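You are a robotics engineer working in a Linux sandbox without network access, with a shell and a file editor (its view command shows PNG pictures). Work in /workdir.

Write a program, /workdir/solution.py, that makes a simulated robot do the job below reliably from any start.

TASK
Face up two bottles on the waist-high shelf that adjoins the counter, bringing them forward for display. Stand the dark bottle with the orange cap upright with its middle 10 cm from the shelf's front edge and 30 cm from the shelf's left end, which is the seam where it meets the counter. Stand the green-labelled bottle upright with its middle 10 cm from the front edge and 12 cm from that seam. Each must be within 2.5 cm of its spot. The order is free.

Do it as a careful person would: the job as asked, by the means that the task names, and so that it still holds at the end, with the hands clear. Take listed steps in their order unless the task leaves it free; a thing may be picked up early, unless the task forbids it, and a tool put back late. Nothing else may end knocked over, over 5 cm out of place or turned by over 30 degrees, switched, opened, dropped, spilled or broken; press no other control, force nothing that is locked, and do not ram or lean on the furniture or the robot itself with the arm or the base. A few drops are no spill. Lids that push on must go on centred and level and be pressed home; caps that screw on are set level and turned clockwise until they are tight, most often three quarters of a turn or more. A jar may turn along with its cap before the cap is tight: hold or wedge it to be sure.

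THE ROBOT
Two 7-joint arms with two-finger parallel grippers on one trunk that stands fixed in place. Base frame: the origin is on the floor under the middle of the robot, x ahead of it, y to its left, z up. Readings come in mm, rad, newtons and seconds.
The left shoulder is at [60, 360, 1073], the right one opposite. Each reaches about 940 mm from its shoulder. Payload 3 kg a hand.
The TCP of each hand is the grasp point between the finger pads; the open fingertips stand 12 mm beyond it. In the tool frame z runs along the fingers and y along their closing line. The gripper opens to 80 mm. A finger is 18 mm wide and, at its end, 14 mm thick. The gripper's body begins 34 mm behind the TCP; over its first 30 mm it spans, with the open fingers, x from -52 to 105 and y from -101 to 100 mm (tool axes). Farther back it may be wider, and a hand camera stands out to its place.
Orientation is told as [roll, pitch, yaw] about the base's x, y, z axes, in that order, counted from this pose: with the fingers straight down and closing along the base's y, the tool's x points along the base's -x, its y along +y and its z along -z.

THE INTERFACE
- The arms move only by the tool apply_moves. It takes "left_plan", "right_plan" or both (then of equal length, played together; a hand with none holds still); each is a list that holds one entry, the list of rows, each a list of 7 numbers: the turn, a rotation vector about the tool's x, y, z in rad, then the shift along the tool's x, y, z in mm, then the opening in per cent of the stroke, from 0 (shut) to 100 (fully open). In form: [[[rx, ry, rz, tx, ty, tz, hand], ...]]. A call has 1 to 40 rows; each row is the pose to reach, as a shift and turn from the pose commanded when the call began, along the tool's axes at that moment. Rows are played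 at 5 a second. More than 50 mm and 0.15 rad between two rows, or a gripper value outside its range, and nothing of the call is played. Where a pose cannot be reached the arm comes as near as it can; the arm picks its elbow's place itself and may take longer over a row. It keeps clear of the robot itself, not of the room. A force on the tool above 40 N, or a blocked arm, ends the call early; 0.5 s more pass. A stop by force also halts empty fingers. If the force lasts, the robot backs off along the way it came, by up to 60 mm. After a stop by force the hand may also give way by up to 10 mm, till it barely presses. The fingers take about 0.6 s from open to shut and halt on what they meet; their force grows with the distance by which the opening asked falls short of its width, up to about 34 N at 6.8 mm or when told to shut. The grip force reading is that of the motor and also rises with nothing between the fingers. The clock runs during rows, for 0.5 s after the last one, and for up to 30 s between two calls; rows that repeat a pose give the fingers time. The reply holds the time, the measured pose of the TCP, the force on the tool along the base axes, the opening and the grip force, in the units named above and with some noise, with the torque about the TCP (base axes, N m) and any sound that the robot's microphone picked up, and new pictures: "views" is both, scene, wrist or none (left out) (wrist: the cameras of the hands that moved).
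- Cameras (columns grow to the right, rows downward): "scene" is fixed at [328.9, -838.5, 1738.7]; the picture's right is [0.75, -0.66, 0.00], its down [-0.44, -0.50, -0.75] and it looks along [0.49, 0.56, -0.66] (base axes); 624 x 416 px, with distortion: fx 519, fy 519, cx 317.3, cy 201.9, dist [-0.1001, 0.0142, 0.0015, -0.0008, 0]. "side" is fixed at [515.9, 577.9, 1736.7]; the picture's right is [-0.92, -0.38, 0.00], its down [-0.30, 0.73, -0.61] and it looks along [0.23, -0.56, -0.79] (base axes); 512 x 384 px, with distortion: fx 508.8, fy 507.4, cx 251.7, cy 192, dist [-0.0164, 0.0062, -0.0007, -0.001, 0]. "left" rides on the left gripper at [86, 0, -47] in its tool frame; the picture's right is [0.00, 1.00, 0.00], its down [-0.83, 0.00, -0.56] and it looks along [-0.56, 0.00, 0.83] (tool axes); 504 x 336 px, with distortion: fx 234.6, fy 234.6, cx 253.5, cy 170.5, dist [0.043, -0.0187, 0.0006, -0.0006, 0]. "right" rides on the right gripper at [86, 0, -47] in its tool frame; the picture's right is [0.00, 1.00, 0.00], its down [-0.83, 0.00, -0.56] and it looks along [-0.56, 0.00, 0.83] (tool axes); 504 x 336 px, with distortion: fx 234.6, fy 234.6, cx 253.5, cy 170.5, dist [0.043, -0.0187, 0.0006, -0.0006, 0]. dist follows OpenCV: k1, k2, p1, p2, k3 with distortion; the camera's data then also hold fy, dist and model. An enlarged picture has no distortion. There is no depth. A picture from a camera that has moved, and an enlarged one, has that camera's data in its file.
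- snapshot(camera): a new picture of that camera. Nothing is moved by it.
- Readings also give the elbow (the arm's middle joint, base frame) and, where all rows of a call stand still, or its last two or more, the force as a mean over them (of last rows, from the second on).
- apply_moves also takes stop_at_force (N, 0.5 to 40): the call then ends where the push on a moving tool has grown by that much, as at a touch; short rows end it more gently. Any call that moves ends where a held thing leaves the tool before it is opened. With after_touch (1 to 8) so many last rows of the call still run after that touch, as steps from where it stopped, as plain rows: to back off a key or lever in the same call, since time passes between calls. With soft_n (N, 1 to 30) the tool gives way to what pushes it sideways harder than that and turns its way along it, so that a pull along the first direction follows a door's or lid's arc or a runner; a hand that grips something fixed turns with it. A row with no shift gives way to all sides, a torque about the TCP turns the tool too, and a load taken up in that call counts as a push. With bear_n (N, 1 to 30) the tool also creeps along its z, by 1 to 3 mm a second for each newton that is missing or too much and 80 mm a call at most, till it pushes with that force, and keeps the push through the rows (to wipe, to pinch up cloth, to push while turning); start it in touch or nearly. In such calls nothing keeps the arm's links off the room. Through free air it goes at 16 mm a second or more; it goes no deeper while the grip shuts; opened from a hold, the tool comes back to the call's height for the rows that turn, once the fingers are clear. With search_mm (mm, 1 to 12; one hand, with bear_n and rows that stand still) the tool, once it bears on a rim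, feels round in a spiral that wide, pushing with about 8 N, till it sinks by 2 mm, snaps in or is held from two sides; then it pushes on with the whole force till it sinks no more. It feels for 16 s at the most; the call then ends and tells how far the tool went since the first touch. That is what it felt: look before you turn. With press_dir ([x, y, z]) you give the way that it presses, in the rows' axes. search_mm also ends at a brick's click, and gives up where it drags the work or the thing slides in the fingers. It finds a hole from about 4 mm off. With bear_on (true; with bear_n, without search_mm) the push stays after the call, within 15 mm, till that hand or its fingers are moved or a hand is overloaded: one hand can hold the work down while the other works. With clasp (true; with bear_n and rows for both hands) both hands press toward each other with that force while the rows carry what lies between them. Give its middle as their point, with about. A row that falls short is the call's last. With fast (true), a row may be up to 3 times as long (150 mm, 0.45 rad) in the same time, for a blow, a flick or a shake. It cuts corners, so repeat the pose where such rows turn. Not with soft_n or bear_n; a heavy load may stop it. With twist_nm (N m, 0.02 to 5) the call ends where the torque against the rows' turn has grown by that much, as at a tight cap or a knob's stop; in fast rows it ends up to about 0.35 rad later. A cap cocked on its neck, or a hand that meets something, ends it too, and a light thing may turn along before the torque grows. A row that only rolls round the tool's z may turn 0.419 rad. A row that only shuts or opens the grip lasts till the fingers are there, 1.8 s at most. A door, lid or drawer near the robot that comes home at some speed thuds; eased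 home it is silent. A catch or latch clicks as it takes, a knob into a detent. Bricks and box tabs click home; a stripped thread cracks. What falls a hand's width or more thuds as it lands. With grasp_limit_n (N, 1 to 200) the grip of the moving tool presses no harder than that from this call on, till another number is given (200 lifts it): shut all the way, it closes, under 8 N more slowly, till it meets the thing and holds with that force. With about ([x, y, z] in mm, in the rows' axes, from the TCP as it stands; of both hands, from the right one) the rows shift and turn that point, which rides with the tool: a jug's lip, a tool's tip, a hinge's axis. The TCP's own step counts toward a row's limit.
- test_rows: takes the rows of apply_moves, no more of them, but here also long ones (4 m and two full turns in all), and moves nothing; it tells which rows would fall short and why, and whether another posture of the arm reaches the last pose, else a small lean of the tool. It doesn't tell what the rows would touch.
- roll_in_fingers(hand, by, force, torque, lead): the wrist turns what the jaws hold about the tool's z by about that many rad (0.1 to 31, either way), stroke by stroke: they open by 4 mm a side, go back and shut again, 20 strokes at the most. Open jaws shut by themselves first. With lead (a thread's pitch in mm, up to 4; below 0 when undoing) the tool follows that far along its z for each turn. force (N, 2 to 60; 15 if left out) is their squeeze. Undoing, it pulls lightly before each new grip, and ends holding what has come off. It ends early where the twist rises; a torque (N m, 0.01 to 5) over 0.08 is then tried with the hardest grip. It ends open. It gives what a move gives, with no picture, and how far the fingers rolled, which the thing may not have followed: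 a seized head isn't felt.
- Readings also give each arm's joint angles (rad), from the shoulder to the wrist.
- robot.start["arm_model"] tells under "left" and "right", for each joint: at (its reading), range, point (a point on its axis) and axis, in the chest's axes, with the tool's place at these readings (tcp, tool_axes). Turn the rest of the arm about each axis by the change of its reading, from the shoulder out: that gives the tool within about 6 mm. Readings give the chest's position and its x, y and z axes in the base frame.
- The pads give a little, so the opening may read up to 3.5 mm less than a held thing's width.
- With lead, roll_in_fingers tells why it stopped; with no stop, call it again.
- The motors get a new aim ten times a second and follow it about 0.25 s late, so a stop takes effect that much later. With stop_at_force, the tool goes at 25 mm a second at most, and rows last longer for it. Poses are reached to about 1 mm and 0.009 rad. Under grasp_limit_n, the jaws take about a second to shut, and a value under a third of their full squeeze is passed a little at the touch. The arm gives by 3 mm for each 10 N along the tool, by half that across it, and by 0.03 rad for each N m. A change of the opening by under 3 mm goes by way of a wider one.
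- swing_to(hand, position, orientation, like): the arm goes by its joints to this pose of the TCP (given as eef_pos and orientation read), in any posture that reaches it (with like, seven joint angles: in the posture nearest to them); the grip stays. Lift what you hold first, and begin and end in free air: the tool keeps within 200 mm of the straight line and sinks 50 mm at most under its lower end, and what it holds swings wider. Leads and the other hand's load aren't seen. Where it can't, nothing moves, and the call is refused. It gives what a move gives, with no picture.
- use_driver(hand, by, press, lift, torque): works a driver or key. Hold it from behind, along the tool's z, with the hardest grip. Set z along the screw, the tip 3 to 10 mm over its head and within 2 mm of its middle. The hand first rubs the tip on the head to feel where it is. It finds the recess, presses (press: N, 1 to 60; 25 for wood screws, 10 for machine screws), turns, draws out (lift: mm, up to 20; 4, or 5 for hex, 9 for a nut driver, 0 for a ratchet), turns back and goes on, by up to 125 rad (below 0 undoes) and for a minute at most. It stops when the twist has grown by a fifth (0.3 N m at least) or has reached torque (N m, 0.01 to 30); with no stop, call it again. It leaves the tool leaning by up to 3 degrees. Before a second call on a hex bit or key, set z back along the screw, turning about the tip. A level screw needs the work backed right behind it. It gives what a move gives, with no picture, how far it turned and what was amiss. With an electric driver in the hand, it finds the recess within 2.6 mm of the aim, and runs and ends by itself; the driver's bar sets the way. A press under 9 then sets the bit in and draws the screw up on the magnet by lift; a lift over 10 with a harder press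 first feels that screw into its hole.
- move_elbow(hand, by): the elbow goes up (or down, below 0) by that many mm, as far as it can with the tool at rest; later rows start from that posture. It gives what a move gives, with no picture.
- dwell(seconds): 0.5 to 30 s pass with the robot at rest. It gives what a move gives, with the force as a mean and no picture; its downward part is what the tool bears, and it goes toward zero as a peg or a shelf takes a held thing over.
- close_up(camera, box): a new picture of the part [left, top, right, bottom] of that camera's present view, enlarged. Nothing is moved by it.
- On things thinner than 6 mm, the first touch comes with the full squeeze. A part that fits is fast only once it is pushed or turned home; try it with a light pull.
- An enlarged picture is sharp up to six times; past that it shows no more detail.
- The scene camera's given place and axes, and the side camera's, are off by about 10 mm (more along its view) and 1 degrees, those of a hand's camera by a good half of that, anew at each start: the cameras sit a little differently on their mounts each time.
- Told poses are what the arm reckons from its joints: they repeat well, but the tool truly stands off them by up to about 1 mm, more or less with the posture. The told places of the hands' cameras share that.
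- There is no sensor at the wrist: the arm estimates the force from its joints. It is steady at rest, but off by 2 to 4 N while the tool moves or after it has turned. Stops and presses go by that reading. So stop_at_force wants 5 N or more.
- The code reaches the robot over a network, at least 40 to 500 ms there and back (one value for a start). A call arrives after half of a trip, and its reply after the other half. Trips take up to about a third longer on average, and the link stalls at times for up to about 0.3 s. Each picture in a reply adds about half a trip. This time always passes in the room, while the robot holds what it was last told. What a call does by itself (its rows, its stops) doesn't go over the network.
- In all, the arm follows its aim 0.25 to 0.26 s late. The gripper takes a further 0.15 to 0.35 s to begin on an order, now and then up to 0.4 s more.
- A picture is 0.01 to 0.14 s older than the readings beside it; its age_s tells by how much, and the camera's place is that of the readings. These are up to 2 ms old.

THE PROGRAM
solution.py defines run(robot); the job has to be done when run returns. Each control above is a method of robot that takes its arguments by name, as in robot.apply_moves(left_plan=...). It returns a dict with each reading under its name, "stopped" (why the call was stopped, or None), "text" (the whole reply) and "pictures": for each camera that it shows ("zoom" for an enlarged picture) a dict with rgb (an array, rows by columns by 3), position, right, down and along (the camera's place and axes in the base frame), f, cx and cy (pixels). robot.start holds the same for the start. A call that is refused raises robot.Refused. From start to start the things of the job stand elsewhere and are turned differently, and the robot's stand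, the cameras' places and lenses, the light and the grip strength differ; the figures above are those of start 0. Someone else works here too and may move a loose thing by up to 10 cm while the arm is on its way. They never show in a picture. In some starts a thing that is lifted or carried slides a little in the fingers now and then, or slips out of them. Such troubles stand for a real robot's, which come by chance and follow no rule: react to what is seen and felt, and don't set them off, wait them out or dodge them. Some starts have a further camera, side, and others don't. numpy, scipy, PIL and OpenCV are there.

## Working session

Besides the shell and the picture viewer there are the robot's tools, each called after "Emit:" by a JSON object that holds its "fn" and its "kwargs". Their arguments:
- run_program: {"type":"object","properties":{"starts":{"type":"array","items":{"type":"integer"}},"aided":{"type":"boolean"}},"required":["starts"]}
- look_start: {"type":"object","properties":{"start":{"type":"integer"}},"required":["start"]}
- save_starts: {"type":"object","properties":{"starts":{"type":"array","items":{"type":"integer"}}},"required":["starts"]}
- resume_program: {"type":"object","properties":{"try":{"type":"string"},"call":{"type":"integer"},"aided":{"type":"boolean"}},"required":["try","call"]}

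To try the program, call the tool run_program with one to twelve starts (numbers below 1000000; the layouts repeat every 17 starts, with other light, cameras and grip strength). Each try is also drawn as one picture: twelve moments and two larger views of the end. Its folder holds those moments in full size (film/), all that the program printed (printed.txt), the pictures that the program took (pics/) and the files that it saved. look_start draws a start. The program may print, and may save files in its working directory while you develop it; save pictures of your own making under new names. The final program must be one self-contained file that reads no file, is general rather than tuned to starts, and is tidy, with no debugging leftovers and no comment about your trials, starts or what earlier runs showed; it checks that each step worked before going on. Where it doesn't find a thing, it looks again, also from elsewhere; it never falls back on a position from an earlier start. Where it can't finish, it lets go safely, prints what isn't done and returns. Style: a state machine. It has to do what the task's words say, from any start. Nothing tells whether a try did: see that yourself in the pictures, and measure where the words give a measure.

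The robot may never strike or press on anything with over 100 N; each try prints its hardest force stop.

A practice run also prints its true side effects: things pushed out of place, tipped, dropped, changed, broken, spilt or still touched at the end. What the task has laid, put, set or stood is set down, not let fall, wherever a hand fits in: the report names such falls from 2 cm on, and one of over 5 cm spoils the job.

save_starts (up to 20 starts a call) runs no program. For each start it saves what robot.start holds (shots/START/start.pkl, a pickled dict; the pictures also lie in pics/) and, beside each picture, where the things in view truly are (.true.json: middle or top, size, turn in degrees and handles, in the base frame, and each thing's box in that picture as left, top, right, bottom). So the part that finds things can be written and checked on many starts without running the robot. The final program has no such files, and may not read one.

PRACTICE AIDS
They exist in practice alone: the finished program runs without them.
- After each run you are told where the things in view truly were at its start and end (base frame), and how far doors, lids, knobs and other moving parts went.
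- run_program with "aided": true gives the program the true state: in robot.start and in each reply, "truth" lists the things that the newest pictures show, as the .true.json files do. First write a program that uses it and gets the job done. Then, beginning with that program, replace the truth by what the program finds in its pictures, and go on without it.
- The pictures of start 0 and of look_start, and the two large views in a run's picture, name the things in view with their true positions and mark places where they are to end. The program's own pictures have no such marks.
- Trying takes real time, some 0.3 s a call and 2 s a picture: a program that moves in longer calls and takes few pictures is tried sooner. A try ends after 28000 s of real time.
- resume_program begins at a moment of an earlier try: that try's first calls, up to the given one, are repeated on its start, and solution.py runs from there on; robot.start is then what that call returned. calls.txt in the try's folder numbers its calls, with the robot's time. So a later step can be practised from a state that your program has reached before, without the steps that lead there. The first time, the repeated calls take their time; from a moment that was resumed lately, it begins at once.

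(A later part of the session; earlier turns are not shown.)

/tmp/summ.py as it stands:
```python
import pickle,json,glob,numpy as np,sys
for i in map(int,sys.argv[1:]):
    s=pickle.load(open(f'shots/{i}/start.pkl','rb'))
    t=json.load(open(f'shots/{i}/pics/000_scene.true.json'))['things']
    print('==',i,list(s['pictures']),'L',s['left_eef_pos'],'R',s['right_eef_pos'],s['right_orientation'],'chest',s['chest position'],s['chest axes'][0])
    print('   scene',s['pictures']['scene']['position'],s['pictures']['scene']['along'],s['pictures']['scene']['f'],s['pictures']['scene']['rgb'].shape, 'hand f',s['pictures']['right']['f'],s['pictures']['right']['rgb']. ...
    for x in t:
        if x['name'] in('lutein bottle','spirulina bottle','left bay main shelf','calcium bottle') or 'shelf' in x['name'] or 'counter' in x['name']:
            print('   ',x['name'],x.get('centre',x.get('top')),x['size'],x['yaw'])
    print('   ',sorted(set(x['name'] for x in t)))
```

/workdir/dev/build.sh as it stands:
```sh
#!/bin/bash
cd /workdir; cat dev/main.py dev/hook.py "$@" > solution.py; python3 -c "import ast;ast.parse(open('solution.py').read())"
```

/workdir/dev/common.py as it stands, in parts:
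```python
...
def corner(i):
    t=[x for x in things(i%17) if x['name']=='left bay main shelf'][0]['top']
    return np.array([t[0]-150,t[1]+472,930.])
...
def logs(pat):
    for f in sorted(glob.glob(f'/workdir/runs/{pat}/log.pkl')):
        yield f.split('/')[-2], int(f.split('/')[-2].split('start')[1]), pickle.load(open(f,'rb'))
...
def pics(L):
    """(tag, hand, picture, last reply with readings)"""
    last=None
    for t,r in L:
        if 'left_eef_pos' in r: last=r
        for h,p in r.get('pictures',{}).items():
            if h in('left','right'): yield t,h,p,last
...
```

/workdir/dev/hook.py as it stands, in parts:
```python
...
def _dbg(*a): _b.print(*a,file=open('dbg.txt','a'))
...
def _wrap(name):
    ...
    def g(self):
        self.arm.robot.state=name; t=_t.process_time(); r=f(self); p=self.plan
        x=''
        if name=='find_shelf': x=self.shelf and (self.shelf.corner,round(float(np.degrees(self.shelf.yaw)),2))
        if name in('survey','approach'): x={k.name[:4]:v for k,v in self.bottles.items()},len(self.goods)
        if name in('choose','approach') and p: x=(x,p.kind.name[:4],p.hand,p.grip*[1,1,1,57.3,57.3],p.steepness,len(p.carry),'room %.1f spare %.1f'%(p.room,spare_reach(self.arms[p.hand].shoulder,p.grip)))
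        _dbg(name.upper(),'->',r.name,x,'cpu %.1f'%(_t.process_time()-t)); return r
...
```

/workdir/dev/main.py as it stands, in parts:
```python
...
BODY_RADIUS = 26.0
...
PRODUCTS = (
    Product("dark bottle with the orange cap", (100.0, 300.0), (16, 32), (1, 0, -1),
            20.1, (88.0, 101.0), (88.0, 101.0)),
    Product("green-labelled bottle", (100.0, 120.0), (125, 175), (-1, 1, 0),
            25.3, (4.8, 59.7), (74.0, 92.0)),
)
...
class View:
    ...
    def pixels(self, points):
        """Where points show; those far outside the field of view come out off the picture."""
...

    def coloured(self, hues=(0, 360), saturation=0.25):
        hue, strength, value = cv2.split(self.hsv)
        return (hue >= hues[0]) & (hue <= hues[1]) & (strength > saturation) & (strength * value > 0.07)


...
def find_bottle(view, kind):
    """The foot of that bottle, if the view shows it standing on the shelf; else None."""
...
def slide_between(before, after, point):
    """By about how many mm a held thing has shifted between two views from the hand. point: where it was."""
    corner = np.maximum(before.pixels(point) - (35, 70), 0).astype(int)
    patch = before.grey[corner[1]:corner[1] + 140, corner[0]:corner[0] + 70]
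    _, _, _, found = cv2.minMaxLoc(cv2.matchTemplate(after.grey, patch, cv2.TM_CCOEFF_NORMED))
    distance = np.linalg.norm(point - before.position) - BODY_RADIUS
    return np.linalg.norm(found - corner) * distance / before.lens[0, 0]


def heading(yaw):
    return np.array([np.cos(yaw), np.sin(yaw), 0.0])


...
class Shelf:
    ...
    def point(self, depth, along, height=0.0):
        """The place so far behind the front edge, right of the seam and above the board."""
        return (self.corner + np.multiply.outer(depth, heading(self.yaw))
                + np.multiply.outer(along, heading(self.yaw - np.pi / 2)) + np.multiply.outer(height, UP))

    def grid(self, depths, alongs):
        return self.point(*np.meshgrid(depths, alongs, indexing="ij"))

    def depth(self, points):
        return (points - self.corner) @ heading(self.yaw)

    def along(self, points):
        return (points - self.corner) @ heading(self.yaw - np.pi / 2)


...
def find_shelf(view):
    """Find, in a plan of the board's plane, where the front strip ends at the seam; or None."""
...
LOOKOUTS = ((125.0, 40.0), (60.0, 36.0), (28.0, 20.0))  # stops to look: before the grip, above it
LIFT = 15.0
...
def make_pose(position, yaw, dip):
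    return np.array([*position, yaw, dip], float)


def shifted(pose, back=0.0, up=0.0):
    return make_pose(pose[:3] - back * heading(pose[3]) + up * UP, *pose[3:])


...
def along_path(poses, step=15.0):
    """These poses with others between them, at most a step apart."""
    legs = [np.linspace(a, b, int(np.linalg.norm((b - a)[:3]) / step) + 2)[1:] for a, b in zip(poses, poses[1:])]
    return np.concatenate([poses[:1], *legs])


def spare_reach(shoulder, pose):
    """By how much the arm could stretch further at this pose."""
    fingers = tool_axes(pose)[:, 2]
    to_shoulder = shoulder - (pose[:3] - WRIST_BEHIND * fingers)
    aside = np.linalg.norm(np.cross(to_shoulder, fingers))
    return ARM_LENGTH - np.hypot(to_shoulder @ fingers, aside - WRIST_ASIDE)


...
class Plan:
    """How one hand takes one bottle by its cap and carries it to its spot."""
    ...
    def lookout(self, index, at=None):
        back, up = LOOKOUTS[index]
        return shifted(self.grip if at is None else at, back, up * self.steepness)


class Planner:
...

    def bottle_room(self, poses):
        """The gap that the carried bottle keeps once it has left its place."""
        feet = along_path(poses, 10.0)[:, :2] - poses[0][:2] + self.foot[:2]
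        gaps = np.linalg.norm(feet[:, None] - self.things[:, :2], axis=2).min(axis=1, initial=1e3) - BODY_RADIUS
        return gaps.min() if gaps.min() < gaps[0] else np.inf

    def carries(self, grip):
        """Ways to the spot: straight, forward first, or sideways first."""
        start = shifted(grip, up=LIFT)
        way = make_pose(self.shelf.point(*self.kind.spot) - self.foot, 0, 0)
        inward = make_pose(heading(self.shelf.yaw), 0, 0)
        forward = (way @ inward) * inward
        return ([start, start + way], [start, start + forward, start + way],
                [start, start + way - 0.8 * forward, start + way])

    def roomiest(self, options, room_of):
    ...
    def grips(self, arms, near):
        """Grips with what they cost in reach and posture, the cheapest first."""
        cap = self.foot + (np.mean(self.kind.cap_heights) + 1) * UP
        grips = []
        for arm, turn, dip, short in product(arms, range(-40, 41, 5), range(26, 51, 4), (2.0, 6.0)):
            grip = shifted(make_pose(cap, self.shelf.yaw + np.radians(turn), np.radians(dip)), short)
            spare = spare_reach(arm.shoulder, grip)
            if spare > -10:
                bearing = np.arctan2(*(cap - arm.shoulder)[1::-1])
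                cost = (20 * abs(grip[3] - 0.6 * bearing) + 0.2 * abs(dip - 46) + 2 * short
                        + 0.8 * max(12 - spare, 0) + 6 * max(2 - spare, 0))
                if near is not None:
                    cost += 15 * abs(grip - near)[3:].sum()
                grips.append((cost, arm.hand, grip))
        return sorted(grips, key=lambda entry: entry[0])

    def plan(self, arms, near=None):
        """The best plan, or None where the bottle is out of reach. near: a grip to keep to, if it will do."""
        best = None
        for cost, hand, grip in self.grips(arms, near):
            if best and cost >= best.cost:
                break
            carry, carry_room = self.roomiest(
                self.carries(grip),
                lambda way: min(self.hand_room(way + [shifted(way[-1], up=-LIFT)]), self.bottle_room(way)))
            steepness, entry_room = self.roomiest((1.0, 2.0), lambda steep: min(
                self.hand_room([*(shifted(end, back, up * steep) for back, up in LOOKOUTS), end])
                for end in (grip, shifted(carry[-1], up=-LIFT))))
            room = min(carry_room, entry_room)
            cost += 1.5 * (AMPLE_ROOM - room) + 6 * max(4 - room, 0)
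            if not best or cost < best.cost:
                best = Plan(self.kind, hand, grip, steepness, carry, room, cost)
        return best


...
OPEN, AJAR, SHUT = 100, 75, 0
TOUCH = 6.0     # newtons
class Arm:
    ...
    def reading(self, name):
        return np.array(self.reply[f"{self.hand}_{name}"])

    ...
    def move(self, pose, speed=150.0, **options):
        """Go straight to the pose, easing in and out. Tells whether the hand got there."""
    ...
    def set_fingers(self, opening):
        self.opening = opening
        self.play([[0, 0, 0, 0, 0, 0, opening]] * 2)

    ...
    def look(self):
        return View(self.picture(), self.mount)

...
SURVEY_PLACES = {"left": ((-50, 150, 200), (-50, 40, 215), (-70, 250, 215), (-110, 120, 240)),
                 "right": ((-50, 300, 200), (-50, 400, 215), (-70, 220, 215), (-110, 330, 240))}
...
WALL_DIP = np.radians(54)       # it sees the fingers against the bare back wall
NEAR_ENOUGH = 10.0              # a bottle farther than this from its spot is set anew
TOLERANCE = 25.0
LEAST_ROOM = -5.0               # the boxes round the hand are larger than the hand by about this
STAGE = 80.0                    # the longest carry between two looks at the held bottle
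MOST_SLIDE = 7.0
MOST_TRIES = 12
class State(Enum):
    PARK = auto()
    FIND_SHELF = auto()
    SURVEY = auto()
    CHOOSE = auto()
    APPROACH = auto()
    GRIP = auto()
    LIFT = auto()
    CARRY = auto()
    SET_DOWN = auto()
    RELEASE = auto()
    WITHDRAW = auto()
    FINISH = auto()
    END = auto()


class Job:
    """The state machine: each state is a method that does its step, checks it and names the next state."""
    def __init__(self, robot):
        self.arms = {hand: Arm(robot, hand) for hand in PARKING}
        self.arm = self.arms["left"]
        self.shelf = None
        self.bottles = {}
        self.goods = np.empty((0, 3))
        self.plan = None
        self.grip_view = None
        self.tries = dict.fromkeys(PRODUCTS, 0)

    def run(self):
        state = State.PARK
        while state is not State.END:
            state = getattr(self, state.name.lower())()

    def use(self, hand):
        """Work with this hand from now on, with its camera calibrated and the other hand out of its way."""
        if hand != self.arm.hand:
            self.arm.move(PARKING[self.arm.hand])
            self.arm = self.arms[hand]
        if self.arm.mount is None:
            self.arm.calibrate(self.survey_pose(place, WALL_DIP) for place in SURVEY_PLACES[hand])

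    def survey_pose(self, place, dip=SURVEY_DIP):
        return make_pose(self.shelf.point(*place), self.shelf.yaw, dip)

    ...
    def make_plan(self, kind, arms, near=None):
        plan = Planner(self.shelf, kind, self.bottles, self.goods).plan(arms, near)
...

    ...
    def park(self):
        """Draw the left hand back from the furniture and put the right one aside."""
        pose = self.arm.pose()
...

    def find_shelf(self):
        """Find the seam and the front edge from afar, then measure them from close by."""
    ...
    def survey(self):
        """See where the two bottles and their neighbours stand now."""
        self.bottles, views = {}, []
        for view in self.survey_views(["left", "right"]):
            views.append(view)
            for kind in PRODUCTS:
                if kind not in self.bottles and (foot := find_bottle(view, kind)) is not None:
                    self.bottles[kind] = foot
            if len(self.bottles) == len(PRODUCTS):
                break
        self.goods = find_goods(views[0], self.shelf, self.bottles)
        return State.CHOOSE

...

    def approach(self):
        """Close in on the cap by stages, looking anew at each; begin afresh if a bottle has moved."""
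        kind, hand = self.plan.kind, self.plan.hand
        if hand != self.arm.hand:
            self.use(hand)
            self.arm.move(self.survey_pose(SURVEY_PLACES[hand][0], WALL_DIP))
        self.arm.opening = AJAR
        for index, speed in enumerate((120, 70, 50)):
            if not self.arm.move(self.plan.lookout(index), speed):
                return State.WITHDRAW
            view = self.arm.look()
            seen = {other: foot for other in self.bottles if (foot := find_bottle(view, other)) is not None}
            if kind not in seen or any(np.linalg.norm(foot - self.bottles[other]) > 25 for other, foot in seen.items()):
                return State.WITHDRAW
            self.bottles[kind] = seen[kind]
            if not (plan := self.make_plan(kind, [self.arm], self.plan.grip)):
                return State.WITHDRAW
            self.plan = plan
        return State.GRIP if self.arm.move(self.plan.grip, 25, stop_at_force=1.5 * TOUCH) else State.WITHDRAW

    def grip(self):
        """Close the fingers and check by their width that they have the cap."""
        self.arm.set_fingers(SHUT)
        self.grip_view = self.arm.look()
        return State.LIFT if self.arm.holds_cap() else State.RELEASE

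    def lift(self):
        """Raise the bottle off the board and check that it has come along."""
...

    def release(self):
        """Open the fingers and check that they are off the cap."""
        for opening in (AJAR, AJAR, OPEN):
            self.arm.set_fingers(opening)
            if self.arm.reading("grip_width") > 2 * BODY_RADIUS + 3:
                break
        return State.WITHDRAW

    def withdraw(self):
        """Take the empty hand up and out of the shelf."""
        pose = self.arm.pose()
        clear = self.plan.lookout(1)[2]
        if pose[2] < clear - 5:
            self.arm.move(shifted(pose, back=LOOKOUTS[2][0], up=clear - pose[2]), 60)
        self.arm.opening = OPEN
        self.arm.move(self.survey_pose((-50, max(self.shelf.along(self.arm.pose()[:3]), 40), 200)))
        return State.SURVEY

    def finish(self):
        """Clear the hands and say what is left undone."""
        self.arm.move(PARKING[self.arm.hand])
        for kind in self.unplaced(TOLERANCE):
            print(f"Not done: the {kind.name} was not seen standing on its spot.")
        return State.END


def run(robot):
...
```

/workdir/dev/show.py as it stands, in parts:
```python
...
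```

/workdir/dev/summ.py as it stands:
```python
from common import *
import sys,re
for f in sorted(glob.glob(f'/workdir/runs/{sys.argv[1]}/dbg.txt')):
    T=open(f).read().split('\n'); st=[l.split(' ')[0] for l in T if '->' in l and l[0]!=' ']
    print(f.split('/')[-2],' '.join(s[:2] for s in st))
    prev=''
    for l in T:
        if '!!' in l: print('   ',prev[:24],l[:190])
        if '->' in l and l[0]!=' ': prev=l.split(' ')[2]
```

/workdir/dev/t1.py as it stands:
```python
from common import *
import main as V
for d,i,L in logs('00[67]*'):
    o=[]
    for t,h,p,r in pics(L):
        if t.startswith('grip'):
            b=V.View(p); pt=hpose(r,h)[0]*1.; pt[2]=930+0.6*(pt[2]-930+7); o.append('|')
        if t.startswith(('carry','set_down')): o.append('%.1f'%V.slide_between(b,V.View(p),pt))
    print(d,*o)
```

```bash
cd /workdir/dev; python3 summ.py '008*' | cut -c1-330; grep -h CASE ../runs/008*/dbg.txt; grep -E '^(SURVEY|APPROACH|REAL)' ../runs/008_start132/dbg.txt | sed 's/array//g; s/  */ /g' | cut -c1-190
```

```text
008_start119 PA FI SU CH AP GR LI CA SE RE WI SU CH FI PA FI SU CH AP GR LI CA SE RE WI SU CH AP GR LI CA SE RE WI SU CH FI
008_start120 PA FI SU CH AP GR LI CA SE RE WI SU CH AP GR LI CA SE RE WI SU CH FI PA FI SU CH AP GR LI CA SE RE WI SU CH AP GR LI CA SE RE WI SU CH AP GR LI CA SE RE WI SU CH FI
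008_start122 PA FI SU CH AP GR LI CA SE RE WI SU CH FI PA FI SU CH AP GR LI CA SE RE WI SU CH AP GR LI CA SE RE WI SU CH FI
008_start124 PA FI SU CH AP GR LI CA SE RE WI SU CH AP GR LI CA SE RE WI SU CH FI PA FI SU CH AP GR LI CA SE RE WI SU CH AP GR LI CA SE RE WI SU CH FI
008_start126 PA FI SU CH AP GR LI CA SE RE WI SU CH FI PA FI SU CH AP GR LI CA SE RE WI SU CH AP GR LI CA SE RE WI SU CH FI
008_start132 PA FI SU CH AP GR LI CA SE RE WI SU CH AP GR LI CA SE RE WI SU CH AP GR LI CA SE RE WI SU CH AP GR LI SE RE WI SU CH AP GR LI SE RE WI SU CH AP GR LI CA SE RE WI SU CH AP GR LI CA SE RE WI SU CH AP GR LI CA SE RE WI SU CH AP GR LI CA SE RE WI SU CH AP WI SU CH AP GR LI SE RE WI SU CH AP GR LI CA SE RE WI SU CH AP GR
    CARRY     33.6 l [972.9, 133.6, 1040.6] F [-0.9, 0.4, -0.6] w 40.1 elb 1081.1 !! ['left hand out of reach, approached as far as the arm can: row 6 (row 6: the arm is stretched; short by 5.0 mm and
    CARRY     62.9 l [967.3, 101.9, 1039.6] F [-2.5, -0.2, 0.6] w 40.0 elb 1070.8 !! ['left hand out of reach, approached as far as the arm can: row 7 (row 7: the arm is stretched; short by 9.0 mm and
    CARRY     90.6 l [965.0, 92.7, 1041.2] F [0.0, 0.0, 0.6] w 39.8 elb 1064.1 !! ['left hand out of reach, approached as far as the arm can: row 4 (row 4: the arm is stretched; short by 8.0 mm and 0.
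    LIFT     slide 11.3 !!
    SET_DOWN     120.3 l [964.9, 93.5, 1037.2] F [1.8, 0.0, 1.8] w 39.4 elb 1061.0 !! ["stopped in row 6 (left hand): the force on the tool changed by as much as was asked; the commanded pose now lies on
    SET_DOWN     122.1 l [964.5, 92.7, 1037.0] F [-1.1, 0.7, 0.7] w 39.4 elb 1066.0 !! ["stopped in row 6 (left hand): the force on the tool changed by as much as was asked; the commanded pose now lies o
    LIFT     slide 13.8 !!
    SET_DOWN     149.2 l [964.7, 93.6, 1041.4] F [1.1, 0.9, 0.4] w 39.4 elb 1080.1 !! ["stopped in row 6 (left hand): the force on the tool changed by as much as was asked; the commanded pose now lies on
    CARRY     174.8 l [964.0, 90.6, 1039.6] F [-0.8, -1.6, -0.2] w 39.8 elb 1076.0 !! ['left hand out of reach, approached as far as the arm can: row 3 (row 3: the arm is stretched; short by 7.0 mm an
    CARRY     204.3 l [962.7, 85.5, 1040.9] F [2.3, -0.8, 0.1] w 39.8 elb 1061.9 !! ['left hand out of reach, approached as far as the arm can: row 3 (row 3: the arm is stretched; short by 6.0 mm and 
    CARRY     233.7 l [960.7, 79.7, 1040.5] F [0.5, 1.4, -0.2] w 39.8 elb 1074.9 !! ['left hand out of reach, approached as far as the arm can: row 3 (row 3: the arm is stretched; short by 8.0 mm and 
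    CARRY     263.2 l [960.0, 76.1, 1040.9] F [-1.3, 1.4, -0.9] w 39.8 elb 1070.2 !! ['left hand out of reach, approached as far as the arm can: row 3 (row 3: the arm is stretched; short by 5.0 mm and
    SET_DOWN     266.3 l [959.5, 76.9, 1025.6] F [1.3, -1.9, 1.7] w 39.8 elb 1063.1 !! ["stopped in row 12 (left hand): the force on the tool changed by as much as was asked; the commanded pose now lies 
    APPROACH     288.0 l [958.5, 76.3, 1027.4] F [-0.6, -0.4, -0.3] w 59.8 elb 1044.0 !! ['left hand out of reach, approached as far as the arm can: row 7 (row 7: the arm is stretched; short by 3.0 mm an
    APPROACH     306.6 l [959.6, 76.9, 1027.1] F [-1.8, 1.3, 0.2] w 59.8 elb 1063.0 !! ['left hand out of reach, approached as far as the arm can: row 7 (row 7: the arm is stretched; short by 3.0 mm and 
    LIFT     309.9 l [959.6, 76.2, 1034.5] F [0.1, -1.3, -4.4] w 39.8 elb 1055.9 !! ['left hand out of reach, approached as far as the arm can: row 3 (row 3: the arm is stretched; short by 6.0 mm and
    SET_DOWN     312.4 l [959.4, 76.4, 1026.8] F [0.7, -1.4, 2.6] w 39.8 elb 1055.0 !! ["stopped in row 8 (left hand): the force on the tool changed by as much as was asked; the commanded pose now lies o
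    CARRY     339.6 l [959.7, 76.0, 1040.5] F [-0.3, -0.2, 0.2] w 39.8 elb 1071.0 !! ['left hand out of reach, approached as far as the arm can: row 2 (row 2: the arm is stretched; short by 4.0 mm and
    SET_DOWN     489.3 l [803.8, 210.0, 1013.9] F [-2.3, -1.9, 3.4] w 39.8 elb 1194.9 !! ["stopped in row 11 (left hand): the force on the tool changed by as much as was asked; the commanded pose now lie
CASE ((264, 113), None)
CASE ((240, 345), (200, -20))
CASE (None, (195, 125))
CASE ((165, 240), (185, 100))
CASE ((200, 110), None)
CASE ((268, 330), (264, -15))
SURVEY -> CHOOSE ({'dark': ([974. , 161.8, 930. ]), 'gree': ([971.7, 282.8, 930. ])}, 108) cpu 0.1
APPROACH -> GRIP (({'dark': ([976.6, 163.5, 930. ]), 'gree': ([971.7, 282.8, 930. ])}, 108), 'dark', 'left', ([ 974.6, 163.5, 1025.5, -0.4, 30. ]), 1.0, 2, 'room 14.0 spare 4.7') cpu 0.5
SURVEY -> CHOOSE ({'dark': ([970.6, 131.6, 930. ]), 'gree': ([971.4, 282.5, 930. ])}, 106) cpu 0.1
APPROACH -> GRIP (({'dark': ([975.1, 133.1, 930. ]), 'gree': ([971.4, 282.5, 930. ])}, 106), 'dark', 'left', ([ 969.1, 133.7, 1025.5, -5.4, 26. ]), 1.0, 2, 'room 14.0 spare 5.0') cpu 0.3
SURVEY -> CHOOSE ({'dark': ([968.4, 100.2, 930. ]), 'gree': ([971.7, 282.7, 930. ])}, 106) cpu 0.1
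APPROACH -> GRIP (({'dark': ([972.1, 101.5, 930. ]), 'gree': ([971.7, 282.7, 930. ])}, 106), 'dark', 'left', ([ 966.2, 102.5, 1025.5, -10.4, 26. ]), 1.0, 2, 'room 14.0 spare -0.1') cpu 0.3
SURVEY -> CHOOSE ({'dark': ([968.5, 90.9, 930. ]), 'gree': ([972. , 282.7, 930. ])}, 108) cpu 0.1
APPROACH -> GRIP (({'dark': ([972.3, 92.3, 930. ]), 'gree': ([972. , 282.7, 930. ])}, 108), 'dark', 'left', ([ 966.4, 93.4, 1025.5, -10.4, 26. ]), 1.0, 2, 'room 14.0 spare -2.9') cpu 0.3
SURVEY -> CHOOSE ({'dark': ([969.3, 89.8, 930. ]), 'gree': ([971.5, 282.7, 930. ])}, 108) cpu 0.2
APPROACH -> GRIP (({'dark': ([972.5, 91.2, 930. ]), 'gree': ([971.5, 282.7, 930. ])}, 108), 'dark', 'left', ([ 966.6, 92.3, 1025.5, -10.4, 26. ]), 1.0, 2, 'room 14.0 spare -3.3') cpu 0.3
SURVEY -> CHOOSE ({'dark': ([966.2, 92.4, 930. ]), 'gree': ([971.5, 282.6, 930. ])}, 108) cpu 0.1
APPROACH -> GRIP (({'dark': ([971.4, 93.8, 930. ]), 'gree': ([971.5, 282.6, 930. ])}, 108), 'dark', 'left', ([ 965.5, 94.9, 1025.5, -10.4, 26. ]), 1.0, 2, 'room 14.0 spare -1.6') cpu 0.3
SURVEY -> CHOOSE ({'dark': ([965.8, 87.6, 930. ]), 'gree': ([972. , 282.9, 930. ])}, 110) cpu 0.1
APPROACH -> GRIP (({'dark': ([970.3, 88.7, 930. ]), 'gree': ([972. , 282.9, 930. ])}, 110), 'dark', 'left', ([ 964.4, 89.8, 1025.5, -10.4, 26. ]), 1.0, 2, 'room 14.0 spare -1.9') cpu 0.3
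SURVEY -> CHOOSE ({'dark': ([963.9, 82.7, 930. ]), 'gree': ([971.3, 282.4, 930. ])}, 110) cpu 0.1
APPROACH -> GRIP (({'dark': ([968.5, 84.2, 930. ]), 'gree': ([971.3, 282.4, 930. ])}, 110), 'dark', 'left', ([ 962.6, 85.3, 1025.5, -10.4, 26. ]), 1.0, 2, 'room 14.0 spare -1.5') cpu 0.4
SURVEY -> CHOOSE ({'dark': ([961.4, 78.2, 930. ]), 'gree': ([971.4, 282.6, 930. ])}, 110) cpu 0.1
APPROACH -> GRIP (({'dark': ([966.4, 79. , 930. ]), 'gree': ([971.4, 282.6, 930. ])}, 110), 'dark', 'left', ([ 960.5, 80.1, 1025.5, -10.4, 26. ]), 1.0, 2, 'room 14.0 spare -1.1') cpu 0.3
SURVEY -> CHOOSE ({'dark': ([964.3, 72.8, 930. ]), 'gree': ([972.4, 282.8, 930. ])}, 108) cpu 0.1
APPROACH -> WITHDRAW (({'dark': ([968.4, 74.6, 930. ]), 'gree': ([972.4, 282.8, 930. ])}, 108), 'dark', 'left', ([ 962.5, 75.7, 1025.5, -10.4, 26. ]), 1.0, 2, 'room 14.0 spare -4.3') cpu 0.4
SURVEY -> CHOOSE ({'dark': ([963.2, 73.1, 930. ]), 'gree': ([971.8, 282.9, 930. ])}, 108) cpu 0.1
APPROACH -> GRIP (({'dark': ([968.9, 74.7, 930. ]), 'gree': ([971.8, 282.9, 930. ])}, 108), 'dark', 'left', ([ 963. , 75.8, 1025.5, -10.4, 26. ]), 1.0, 2, 'room 14.0 spare -4.7') cpu 0.3
SURVEY -> CHOOSE ({'dark': ([962.8, 73.9, 930. ]), 'gree': ([971.3, 282.7, 930. ])}, 106) cpu 0.1
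APPROACH -> GRIP (({'dark': ([967.3, 75.3, 930. ]), 'gree': ([971.3, 282.7, 930. ])}, 106), 'dark', 'left', ([ 961.4, 76.3, 1025.5, -10.4, 26. ]), 1.0, 2, 'room 14.0 spare -3.1') cpu 0.3
SURVEY -> CHOOSE ({'dark': ([962.5, 72.8, 930. ]), 'gree': ([971.5, 282.7, 930. ])}, 108) cpu 0.1
APPROACH -> GRIP (({'dark': ([962.5, 72.8, 930. ]), 'gree': ([972.2, 285.1, 930. ])}, 108), 'gree', 'left', ([ 970.3, 284.3, 1014. , 24.6, 34. ]), 1.0, 2, 'room 3.7 spare 13.7') cpu 8.5
SURVEY -> CHOOSE ({'dark': ([963.1, 72.7, 930. ]), 'gree': ([974.7, 345.3, 930. ])}, 108) cpu 0.1
REAL
SURVEY -> CHOOSE ({'dark': ([960.9, 73.1, 930. ]), 'gree': ([973.1, 344.5, 930. ])}, 110) cpu 0.1
APPROACH -> GRIP (({'dark': ([967.5, 73.8, 930. ]), 'gree': ([973.1, 344.5, 930. ])}, 110), 'dark', 'left', ([ 961.6, 74.9, 1025.5, -10.4, 26. ]), 1.0, 2, 'room 14.0 spare -3.8') cpu 0.2
SURVEY -> CHOOSE ({'dark': ([807.9, 32. , 930. ]), 'gree': ([973.6, 345. , 930. ])}, 108) cpu 0.1
APPROACH -> GRIP (({'dark': ([807.9, 32. , 930. ]), 'gree': ([974.9, 347.9, 930. ])}, 108), 'gree', 'left', ([ 969.4, 345.4, 1014. , 24.6, 26. ]), 1.0, 2, 'room 6.0 spare 27.0') cpu 13.5
SURVEY -> CHOOSE ({'dark': ([808.5, 31.9, 930. ]), 'gree': ([811. , 210.9, 930. ])}, 108) cpu 0.2
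```

```bash
cd /workdir/dev; sed -n '/^REAL/,$p' ../runs/008_start120/dbg.txt | sed 's/array//g; s/  */ /g' | cut -c1-170 | grep -v -E '^(CHOOSE|PARK|RELEASE|WITHDRAW)' | sed -n '6,60p'; python3 show.py '007_start102' grip,carry,set_down 4 0.6 0 4; cp ../pics/t.png /tmp/x/a.png;  python3 show.py '006_start30' grip,carry,set_down 4 0.6 0 8; cp ../pics/t.png /tmp/x/b.png; python3 show.py '006_start16' grip,carry,set_down 4 0.6 0 4; python3 -c "
import cv2,numpy as np
cv2.imwrite('/workdir/pics/t.png',np.vstack([cv2.imread(f) for f in('/tmp/x/a.png','/tmp/x/b.png','/workdir/pics/t.png')]))"
```

```text
 101.5 l [610.1, -15.2, 1129.3] F [0.2, 1.0, -0.1] w 80.0 elb 1371.9
FIND_SHELF -> SURVEY (([658.5, 134.4, 930. ]), -0.08) cpu 1.1
 103.4 l [609.9, -14.9, 1129.1] F [1.4, 1.2, -0.6] w 80.0 elb 1373.2
SURVEY -> CHOOSE ({'dark': ([ 888.2, -209.9, 930. ]), 'gree': ([857.9, 151.8, 930. ])}, 108) cpu 0.1
 107.5 l [440.0, 379.6, 1190.4] F [-1.3, 0.7, 0.3] w 80.0 elb 1369.9
 110.6 r [608.7, -165.0, 1129.4] F [0.2, -2.4, 1.4] w 80.0 elb 1390.9
 111.8 r [608.5, -164.9, 1129.4] F [0.5, -2.2, 1.2] w 80.0 elb 1390.9
 114.3 r [761.8, -220.4, 1064.6] F [0.3, 0.1, 1.7] w 60.0 elb 1335.9
 116.6 r [839.7, -216.6, 1060.4] F [-0.6, -0.2, 0.7] w 60.0 elb 1281.0
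 118.4 r [871.6, -213.5, 1045.1] F [-0.1, -1.5, 0.6] w 60.0 elb 1250.2
 121.3 r [901.7, -210.9, 1025.5] F [-0.3, 0.8, -0.5] w 60.0 elb 1215.0
APPROACH -> GRIP (({'dark': ([ 903.4, -210.3, 930. ]), 'gree': ([857.9, 151.8, 930. ])}, 108), 'dark', 'right', ([ 901.4, -210.5, 1025.5, 4.9, 46. ]), 1.0, 2, 'room 14.0 
 123.2 r [901.7, -211.0, 1025.6] F [0.0, 0.9, -0.5] w 40.3 elb 1215.0
GRIP -> LIFT cpu 0.0
 124.9 r [901.8, -210.5, 1040.3] F [-0.5, 0.2, -2.9] w 40.3 elb 1220.0
 slide 0.0 
LIFT -> CARRY cpu 0.0
 129.3 r [829.0, -189.1, 1039.8] F [2.4, -0.9, 2.2] w 40.3 elb 1280.0
 slide 0.0 
 133.7 r [756.5, -165.5, 1039.8] F [0.5, -0.1, -0.9] w 40.3 elb 1326.9
 slide 0.0 
CARRY -> SET_DOWN cpu 0.1
 137.0 r [756.3, -166.3, 1025.3] F [-1.3, 0.8, 2.5] w 40.3 elb 1321.0
SET_DOWN -> RELEASE cpu 0.0
 138.5 r [756.3, -166.0, 1023.8] F [-1.9, 1.0, -0.5] w 60.3 elb 1320.9
 140.1 r [728.0, -168.6, 1061.1] F [-0.3, 0.3, 0.0] w 60.3 elb 1348.9
 142.0 r [608.4, -167.7, 1129.4] F [-0.1, 0.2, -0.6] w 80.0 elb 1390.0
 145.1 r [439.6, -420.1, 1190.2] F [0.3, -0.4, -0.1] w 80.0 elb 1367.2
 148.9 l [609.5, -15.0, 1129.4] F [-1.5, 1.7, -2.2] w 80.0 elb 1372.0
SURVEY -> CHOOSE ({'dark': ([ 747.1, -166.2, 930. ]), 'gree': ([857.6, 152.1, 930. ])}, 104) cpu 0.1
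 153.1 l [439.7, 379.8, 1190.6] F [-1.0, -0.7, 0.0] w 80.0 elb 1369.1
 156.2 r [608.1, -165.6, 1129.7] F [-1.8, -1.3, 0.2] w 80.0 elb 1384.9
 157.6 r [621.7, -187.6, 1065.6] F [-3.1, 1.4, 0.9] w 60.0 elb 1389.9
 160.0 r [695.5, -175.9, 1061.1] F [-2.5, -0.2, -0.4] w 60.0 elb 1369.0
 161.9 r [724.9, -171.4, 1044.9] F [-3.3, 0.5, 1.0] w 60.0 elb 1353.0
 164.6 r [752.1, -166.9, 1024.9] F [0.4, 0.3, 0.1] w 60.0 elb 1333.0
APPROACH -> GRIP (({'dark': ([ 753.3, -166.1, 930. ]), 'gree': ([857.6, 152.1, 930. ])}, 104), 'dark', 'right', ([ 751.4, -166.4, 1025.5, 9.9, 46. ]), 1.0, 2, 'room 14.0 
 166.6 r [752.0, -166.6, 1025.0] F [1.0, 0.5, 0.0] w 40.0 elb 1333.2
GRIP -> LIFT cpu 0.0
 168.2 r [752.0, -166.8, 1040.4] F [0.8, 0.0, -1.2] w 40.0 elb 1334.9
 slide 0.0 
LIFT -> CARRY cpu 0.0
 169.5 r [756.8, -166.3, 1039.6] F [-1.7, 0.0, -0.5] w 40.0 elb 1331.8
 slide 0.0 
CARRY -> SET_DOWN cpu 0.0
 172.5 r [756.5, -166.4, 1024.9] F [2.2, 0.0, 1.9] w 40.0 elb 1324.0
SET_DOWN -> RELEASE cpu 0.0
 174.0 r [756.8, -166.5, 1023.9] F [1.7, -0.3, 0.0] w 60.0 elb 1324.0
 175.7 r [729.2, -170.9, 1060.7] F [2.1, 1.3, -1.4] w 60.0 elb 1348.9
 177.5 r [608.7, -171.1, 1129.7] F [3.2, -0.3, -0.5] w 80.0 elb 1376.1
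 180.6 r [440.0, -419.8, 1189.7] F [4.3, -0.6, -1.1] w 80.0 elb 1359.0
 184.4 l [609.6, -15.5, 1129.5] F [0.4, 0.8, -0.5] w 80.0 elb 1371.0
SURVEY -> CHOOSE ({'dark': ([ 752.4, -166. , 930. ]), 'gree': ([857.2, 151.8, 930. ])}, 100) cpu 0.1
 187.6 l [732.6, 175.4, 1053.7] F [1.8, -0.3, 0.3] w 60.0 elb 1348.9
 189.7 l [799.7, 165.3, 1049.3] F [1.4, 2.4, 1.0] w 60.0 elb 1309.2
11
8
8
```

View /workdir/pics/t.png

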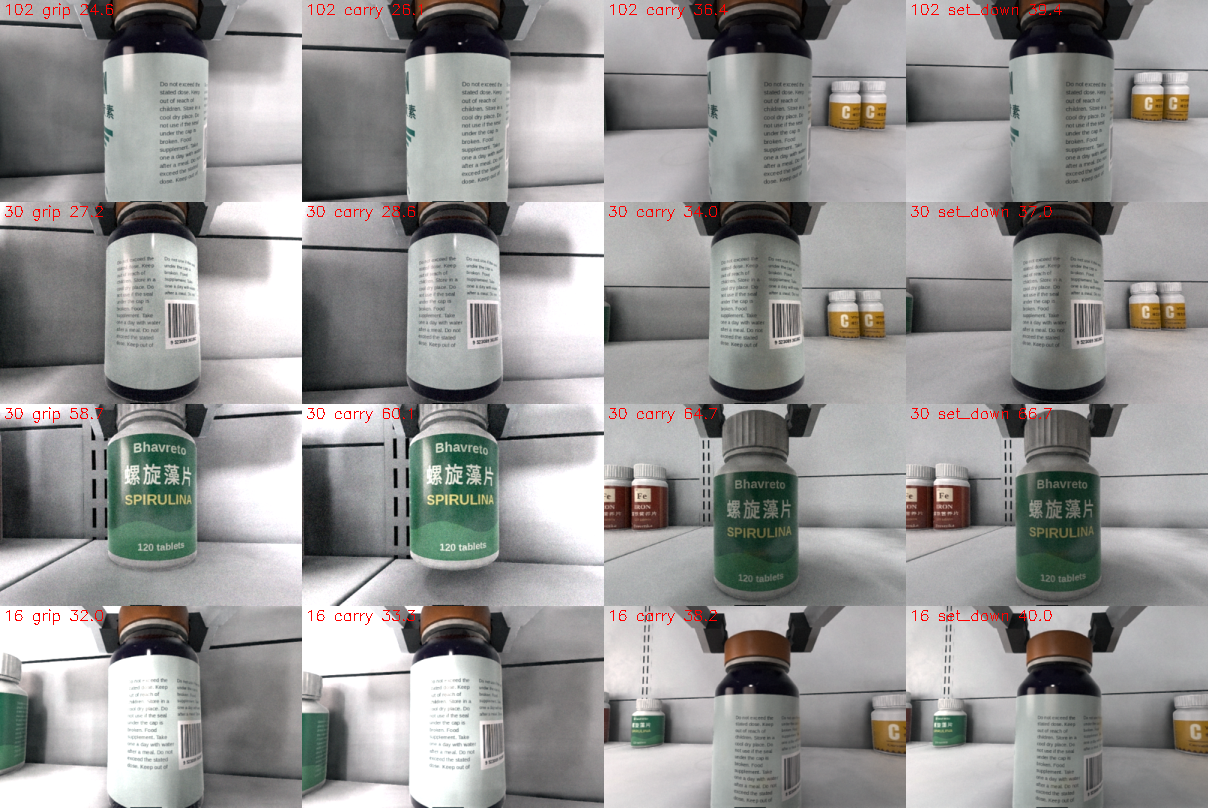

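```bash
cd /workdir/dev; python3 - <<'E'
s=open('main.py').read()
def rep(a,b):
    global s
    assert s.count(a)==1,(s.count(a),a)
    s=s.replace(a,b)
rep('''    corner = np.maximum(before.pixels(point) - (35, 70), 0).astype(int)
    patch = before.grey[corner[1]:corner[1] + 140, corner[0]:corner[0] + 70]
    _, _, _, found = cv2.minMaxLoc(cv2.matchTemplate(after.grey, patch, cv2.TM_CCOEFF_NORMED))
''','''    corner = np.maximum(before.pixels(point) - (40, 90), 0).astype(int)
    patch = before.detail()[corner[1]:corner[1] + 180, corner[0]:corner[0] + 80]
    _, _, _, found = cv2.minMaxLoc(cv2.matchTemplate(after.detail(), patch, cv2.TM_CCOEFF_NORMED))
''')
rep('''    def coloured(self''','''    def detail(self):
        """Print and edges, without the shading."""
        return cv2.GaussianBlur(self.grey, (0, 0), 1) / (cv2.GaussianBlur(self.grey, (0, 0), 3) + 0.1)

    def coloured(self''')
rep("return cv2.GaussianBlur(self.grey, (0, 0), 1) / (cv2.GaussianBlur(self.grey, (0, 0), 3) + 0.1)",
    "return cv2.GaussianBlur(self.grey + 0.2, (0, 0), 1) / cv2.GaussianBlur(self.grey + 0.2, (0, 0), 3)")
# planner
rep('''    def bottle_room(self, poses):
        """The gap that the carried bottle keeps once it has left its place."""
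        feet = along_path(poses, 10.0)[:, :2] - poses[0][:2] + self.foot[:2]
''','''    def bottle_room(self, poses):
        """The gap that the bottle, gripped in the first pose, keeps once it has left its place."""
        feet = along_path(poses, 10.0)[:, :2] - poses[0][:2] + self.foot[:2]
''')
rep('''    def carries(self, grip):
        """Ways to the spot: straight, forward first, or sideways first."""
        start = shifted(grip, up=LIFT)
        way = make_pose(self.shelf.point(*self.kind.spot) - self.foot, 0, 0)
        inward = make_pose(heading(self.shelf.yaw), 0, 0)
        forward = (way @ inward) * inward
        return ([start, start + way], [start, start + forward, start + way],
                [start, start + way - 0.8 * forward, start + way])
''','''    def carries(self, arm, grip):
        """Ways to the spot: straight or, where the arm reaches, forward first or sideways first."""
        start = shifted(grip, back=LIFT / 3, up=LIFT)
        end = shifted(grip, up=LIFT) + make_pose(self.shelf.point(*self.kind.spot) - self.foot, 0, 0)
        inward = make_pose(heading(self.shelf.yaw), 0, 0)
        forward = ((end - start) @ inward) * inward
        bends = [bend for bend in (start + forward, end - 0.8 * forward) if spare_reach(arm.shoulder, bend) > 0]
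        return [[start, end]] + [[start, bend, end] for bend in bends]
''')
rep("self.carries(grip),","self.carries(arm, grip),")
rep("self.bottle_room(way)))","self.bottle_room([grip] + way)))")
rep("grips.append((cost, arm.hand, grip))","grips.append((cost, arm, grip))")
rep("for cost, hand, grip in self.grips","for cost, arm, grip in self.grips")
rep("Plan(self.kind, hand, grip,","Plan(self.kind, arm.hand, grip,")
rep("range(26, 51, 4), (2.0, 6.0))","range(22, 51, 4), (2.0, 8.0))")
rep("if spare > -10:","if spare > -20:")
# approach
i=s.index("    def approach(self):"); j=s.index("    def grip(self):")
s=s[:i]+'''    def approach(self):
        """Close in on the cap by stages, looking anew at each; begin afresh if a bottle has been moved."""
        kind, hand = self.plan.kind, self.plan.hand
        if hand != self.arm.hand:
            self.use(hand)
            self.arm.move(self.survey_pose(SURVEY_PLACES[hand][0], WALL_DIP))
        self.arm.opening = AJAR
        stage = 0
        for _ in range(3 * len(LOOKOUTS)):
            if not self.arm.move(self.plan.lookout(stage), 120 / (1 + 0.7 * stage)):
                break
            view = self.arm.look()
            seen = {other: foot for other in self.bottles if (foot := find_bottle(view, other)) is not None}
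            shifts = {other: np.linalg.norm(foot - self.bottles[other]) for other, foot in seen.items()}
            if kind not in seen or max(shifts.values()) > MOVED:
                break
            self.bottles[kind] = seen[kind]
            if not (plan := self.make_plan(kind, [self.arm], self.plan.grip)):
                break
            self.plan = plan
            if shifts[kind] < LOOKOUTS[stage][0] / 6:
                stage += 1
            if stage == len(LOOKOUTS):
                return State.GRIP
        return State.BACK_OFF

'''+s[j:]
rep('''        """Close the fingers and check by their width that they have the cap."""
''','''        """Put the fingers round the cap, close them and check by their width that they have it."""
        if not self.arm.move(self.plan.grip, 25, stop_at_force=1.5 * TOUCH):
            return State.BACK_OFF
''')
i=s.index("    def release(self):"); j=s.index("    def finish(self):")
s=s[:i]+'''    def release(self):
        """Open the fingers and check that they are off the cap."""
        for opening in (AJAR, AJAR, OPEN):
            self.arm.set_fingers(opening)
            if self.arm.reading("grip_width") > 2 * BODY_RADIUS + 3:
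                break
        return State.BACK_OFF

    def back_off(self):
        """Take the fingers up and away from the bottle, and see from close by where it stands."""
        pose = self.arm.pose()
        rise = max(self.plan.lookout(1)[2] - pose[2], 0)
        for back, _ in reversed(LOOKOUTS[1:]):
            self.arm.move(shifted(pose, back, rise), 70)
        self.seen_close[self.plan.kind] = find_bottle(self.arm.look(), self.plan.kind)
        return State.WITHDRAW

    def withdraw(self):
        """Take the empty hand out of the shelf."""
        self.arm.opening = OPEN
        self.arm.move(self.survey_pose((-50, max(self.shelf.along(self.arm.pose()[:3]), 40), 200)))
        return State.SURVEY

'''+s[j:]
rep("    WITHDRAW = auto()\n","    BACK_OFF = auto()\n    WITHDRAW = auto()\n")
rep("        self.goods = np.empty((0, 3))\n        self.plan","        self.seen_close = dict.fromkeys(PRODUCTS)\n        self.goods = np.empty((0, 3))\n        self.plan")
rep('''        """See where the two bottles and their neighbours stand now."""''','''        """See where the two bottles and their neighbours stand now. A close look that this bears out is kept."""''')
rep('''                    self.bottles[kind] = foot
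''','''                    close = self.seen_close[kind]
                    self.bottles[kind] = close if close is not None and np.linalg.norm(foot - close) < 15 else foot
''')
rep("TOLERANCE = 25.0\n","TOLERANCE = 25.0\nMOVED = 40.0                    # two sightings this far apart: the bottle has been moved\n")
open('main.py','w').write(s)
h=open('hook.py').read().replace("        if name in('choose'","        if name=='back_off': x=self.seen_close[p.kind]\n        if name in('choose'"); open('hook.py','w').write(h)
E
python3 t1.py
cat > t2.py <<'E'
from common import *
import sys
ims=[]
for d,i,L in logs(sys.argv[1]):
    P=[p for t,h,p,r in pics(L) if t.startswith('survey') and h=='left']
    if len(P)<2: continue
    a,b=[cv2.GaussianBlur(np.float32(p['rgb']).mean(2),(0,0),1.5) for p in(P[0],P[-1])]; a/=np.median(a); b/=np.median(b)
    im=np.clip(np.dstack([a,a,b])*170,0,255).astype(np.uint8)[::-1,::-1][60:]
    im=cv2.resize(im,None,fx=.6,fy=.6); cv2.putText(im,d,(3,14),0,0.45,(0,0,0),1); ims.append(im)
grid(ims,5)
E
python3 t2.py '00[678]*'
```

```text
006_start11 | 0.0 0.0 0.0 | 0.0 67.9 | 0.0 0.0 0.0
006_start12
006_start14 | 11.5 11.6 11.6 | 0.0 0.0 0.0
006_start15 | 0.0 0.0 0.0 | 0.0 56.6 59.5
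006_start16 | 0.0 39.4 41.2 | 0.0 0.0 0.0
006_start30 | 0.0 0.0 0.0 | 0.0 15.4 15.4
007_start101 | 0.0 0.0 0.0 | 0.0 0.0 0.0
007_start102 | 0.0 1.1 1.1 | 0.0 0.0 | 0.0 0.0 0.0
007_start103 | 0.0 0.0 0.0 | 0.0 0.0 0.0
007_start104 | 0.0 0.0 0.0 | 0.0 0.0 0.0 0.0
007_start105 | 0.0 13.0 13.0 | 0.0 0.0 0.0 | 0.0 0.0 0.0
007_start11 | 0.0 0.0 0.0 | 11.1 11.1 11.1 11.1
007_start12 | 0.0 0.0 0.0 | 0.0 0.0 0.0
007_start15 | 0.0 0.0 0.0 | 0.0 0.0 0.0
```

View /workdir/pics/t.png

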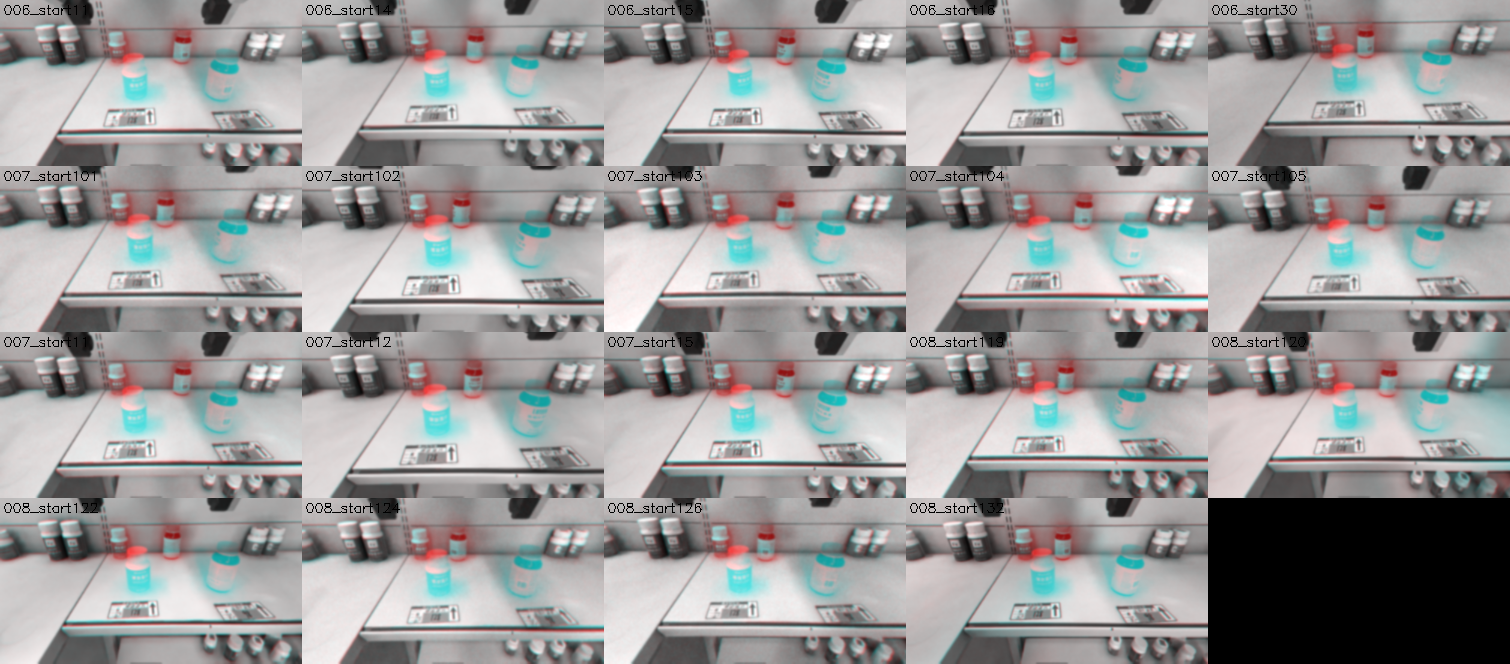

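```bash
cd /workdir/dev; cat > shuffle2.py <<'E'


_CASES={240:(0,(-95,10),1),290:(1,(-70,-55),1),140:(0,(-50,-60),2),340:(0,(0,95),0),190:(1,(-85,30),0)}
_run2=_run
_fb=find_bottle
_FAKE={}
def find_bottle(view,kind):
    if kind in _FAKE:
        f=_FAKE[kind]; j=f[2]
        if j.arm.robot.state=='approach' and j.plan.kind==kind: f[1]-=1
        if f[1]>=0: return f[0]
    return _fb(view,kind)
def _run(robot):
    j=Job(robot); j.park(); j.find_shelf(); j.survey()
    n,d,k=_CASES[int(round((j.shelf.corner[1]+4)/10)*10)]; kind=PRODUCTS[n]; real=kind.spot; old=j.bottles[kind]
    _dbg('CASE',n,d,k)
    object.__setattr__(kind,'spot',(float(j.shelf.depth(old)+d[0]),float(j.shelf.along(old)+d[1])))
    j.tries={p:(MOST_TRIES-2 if p is kind else 99) for p in PRODUCTS}; j.seen_close=dict.fromkeys(PRODUCTS)
    state=State.SURVEY
    while state is not State.FINISH: state=getattr(j,state.name.lower())()
    object.__setattr__(kind,'spot',real)
    robot.start={**robot.start,**robot.dwell(seconds=0.5)}
    _dbg('REAL')
    j=Job(robot); _FAKE[kind]=[old,k,j]; j.run()
E
./build.sh dev/shuffle2.py
```

```text
(no output)
```

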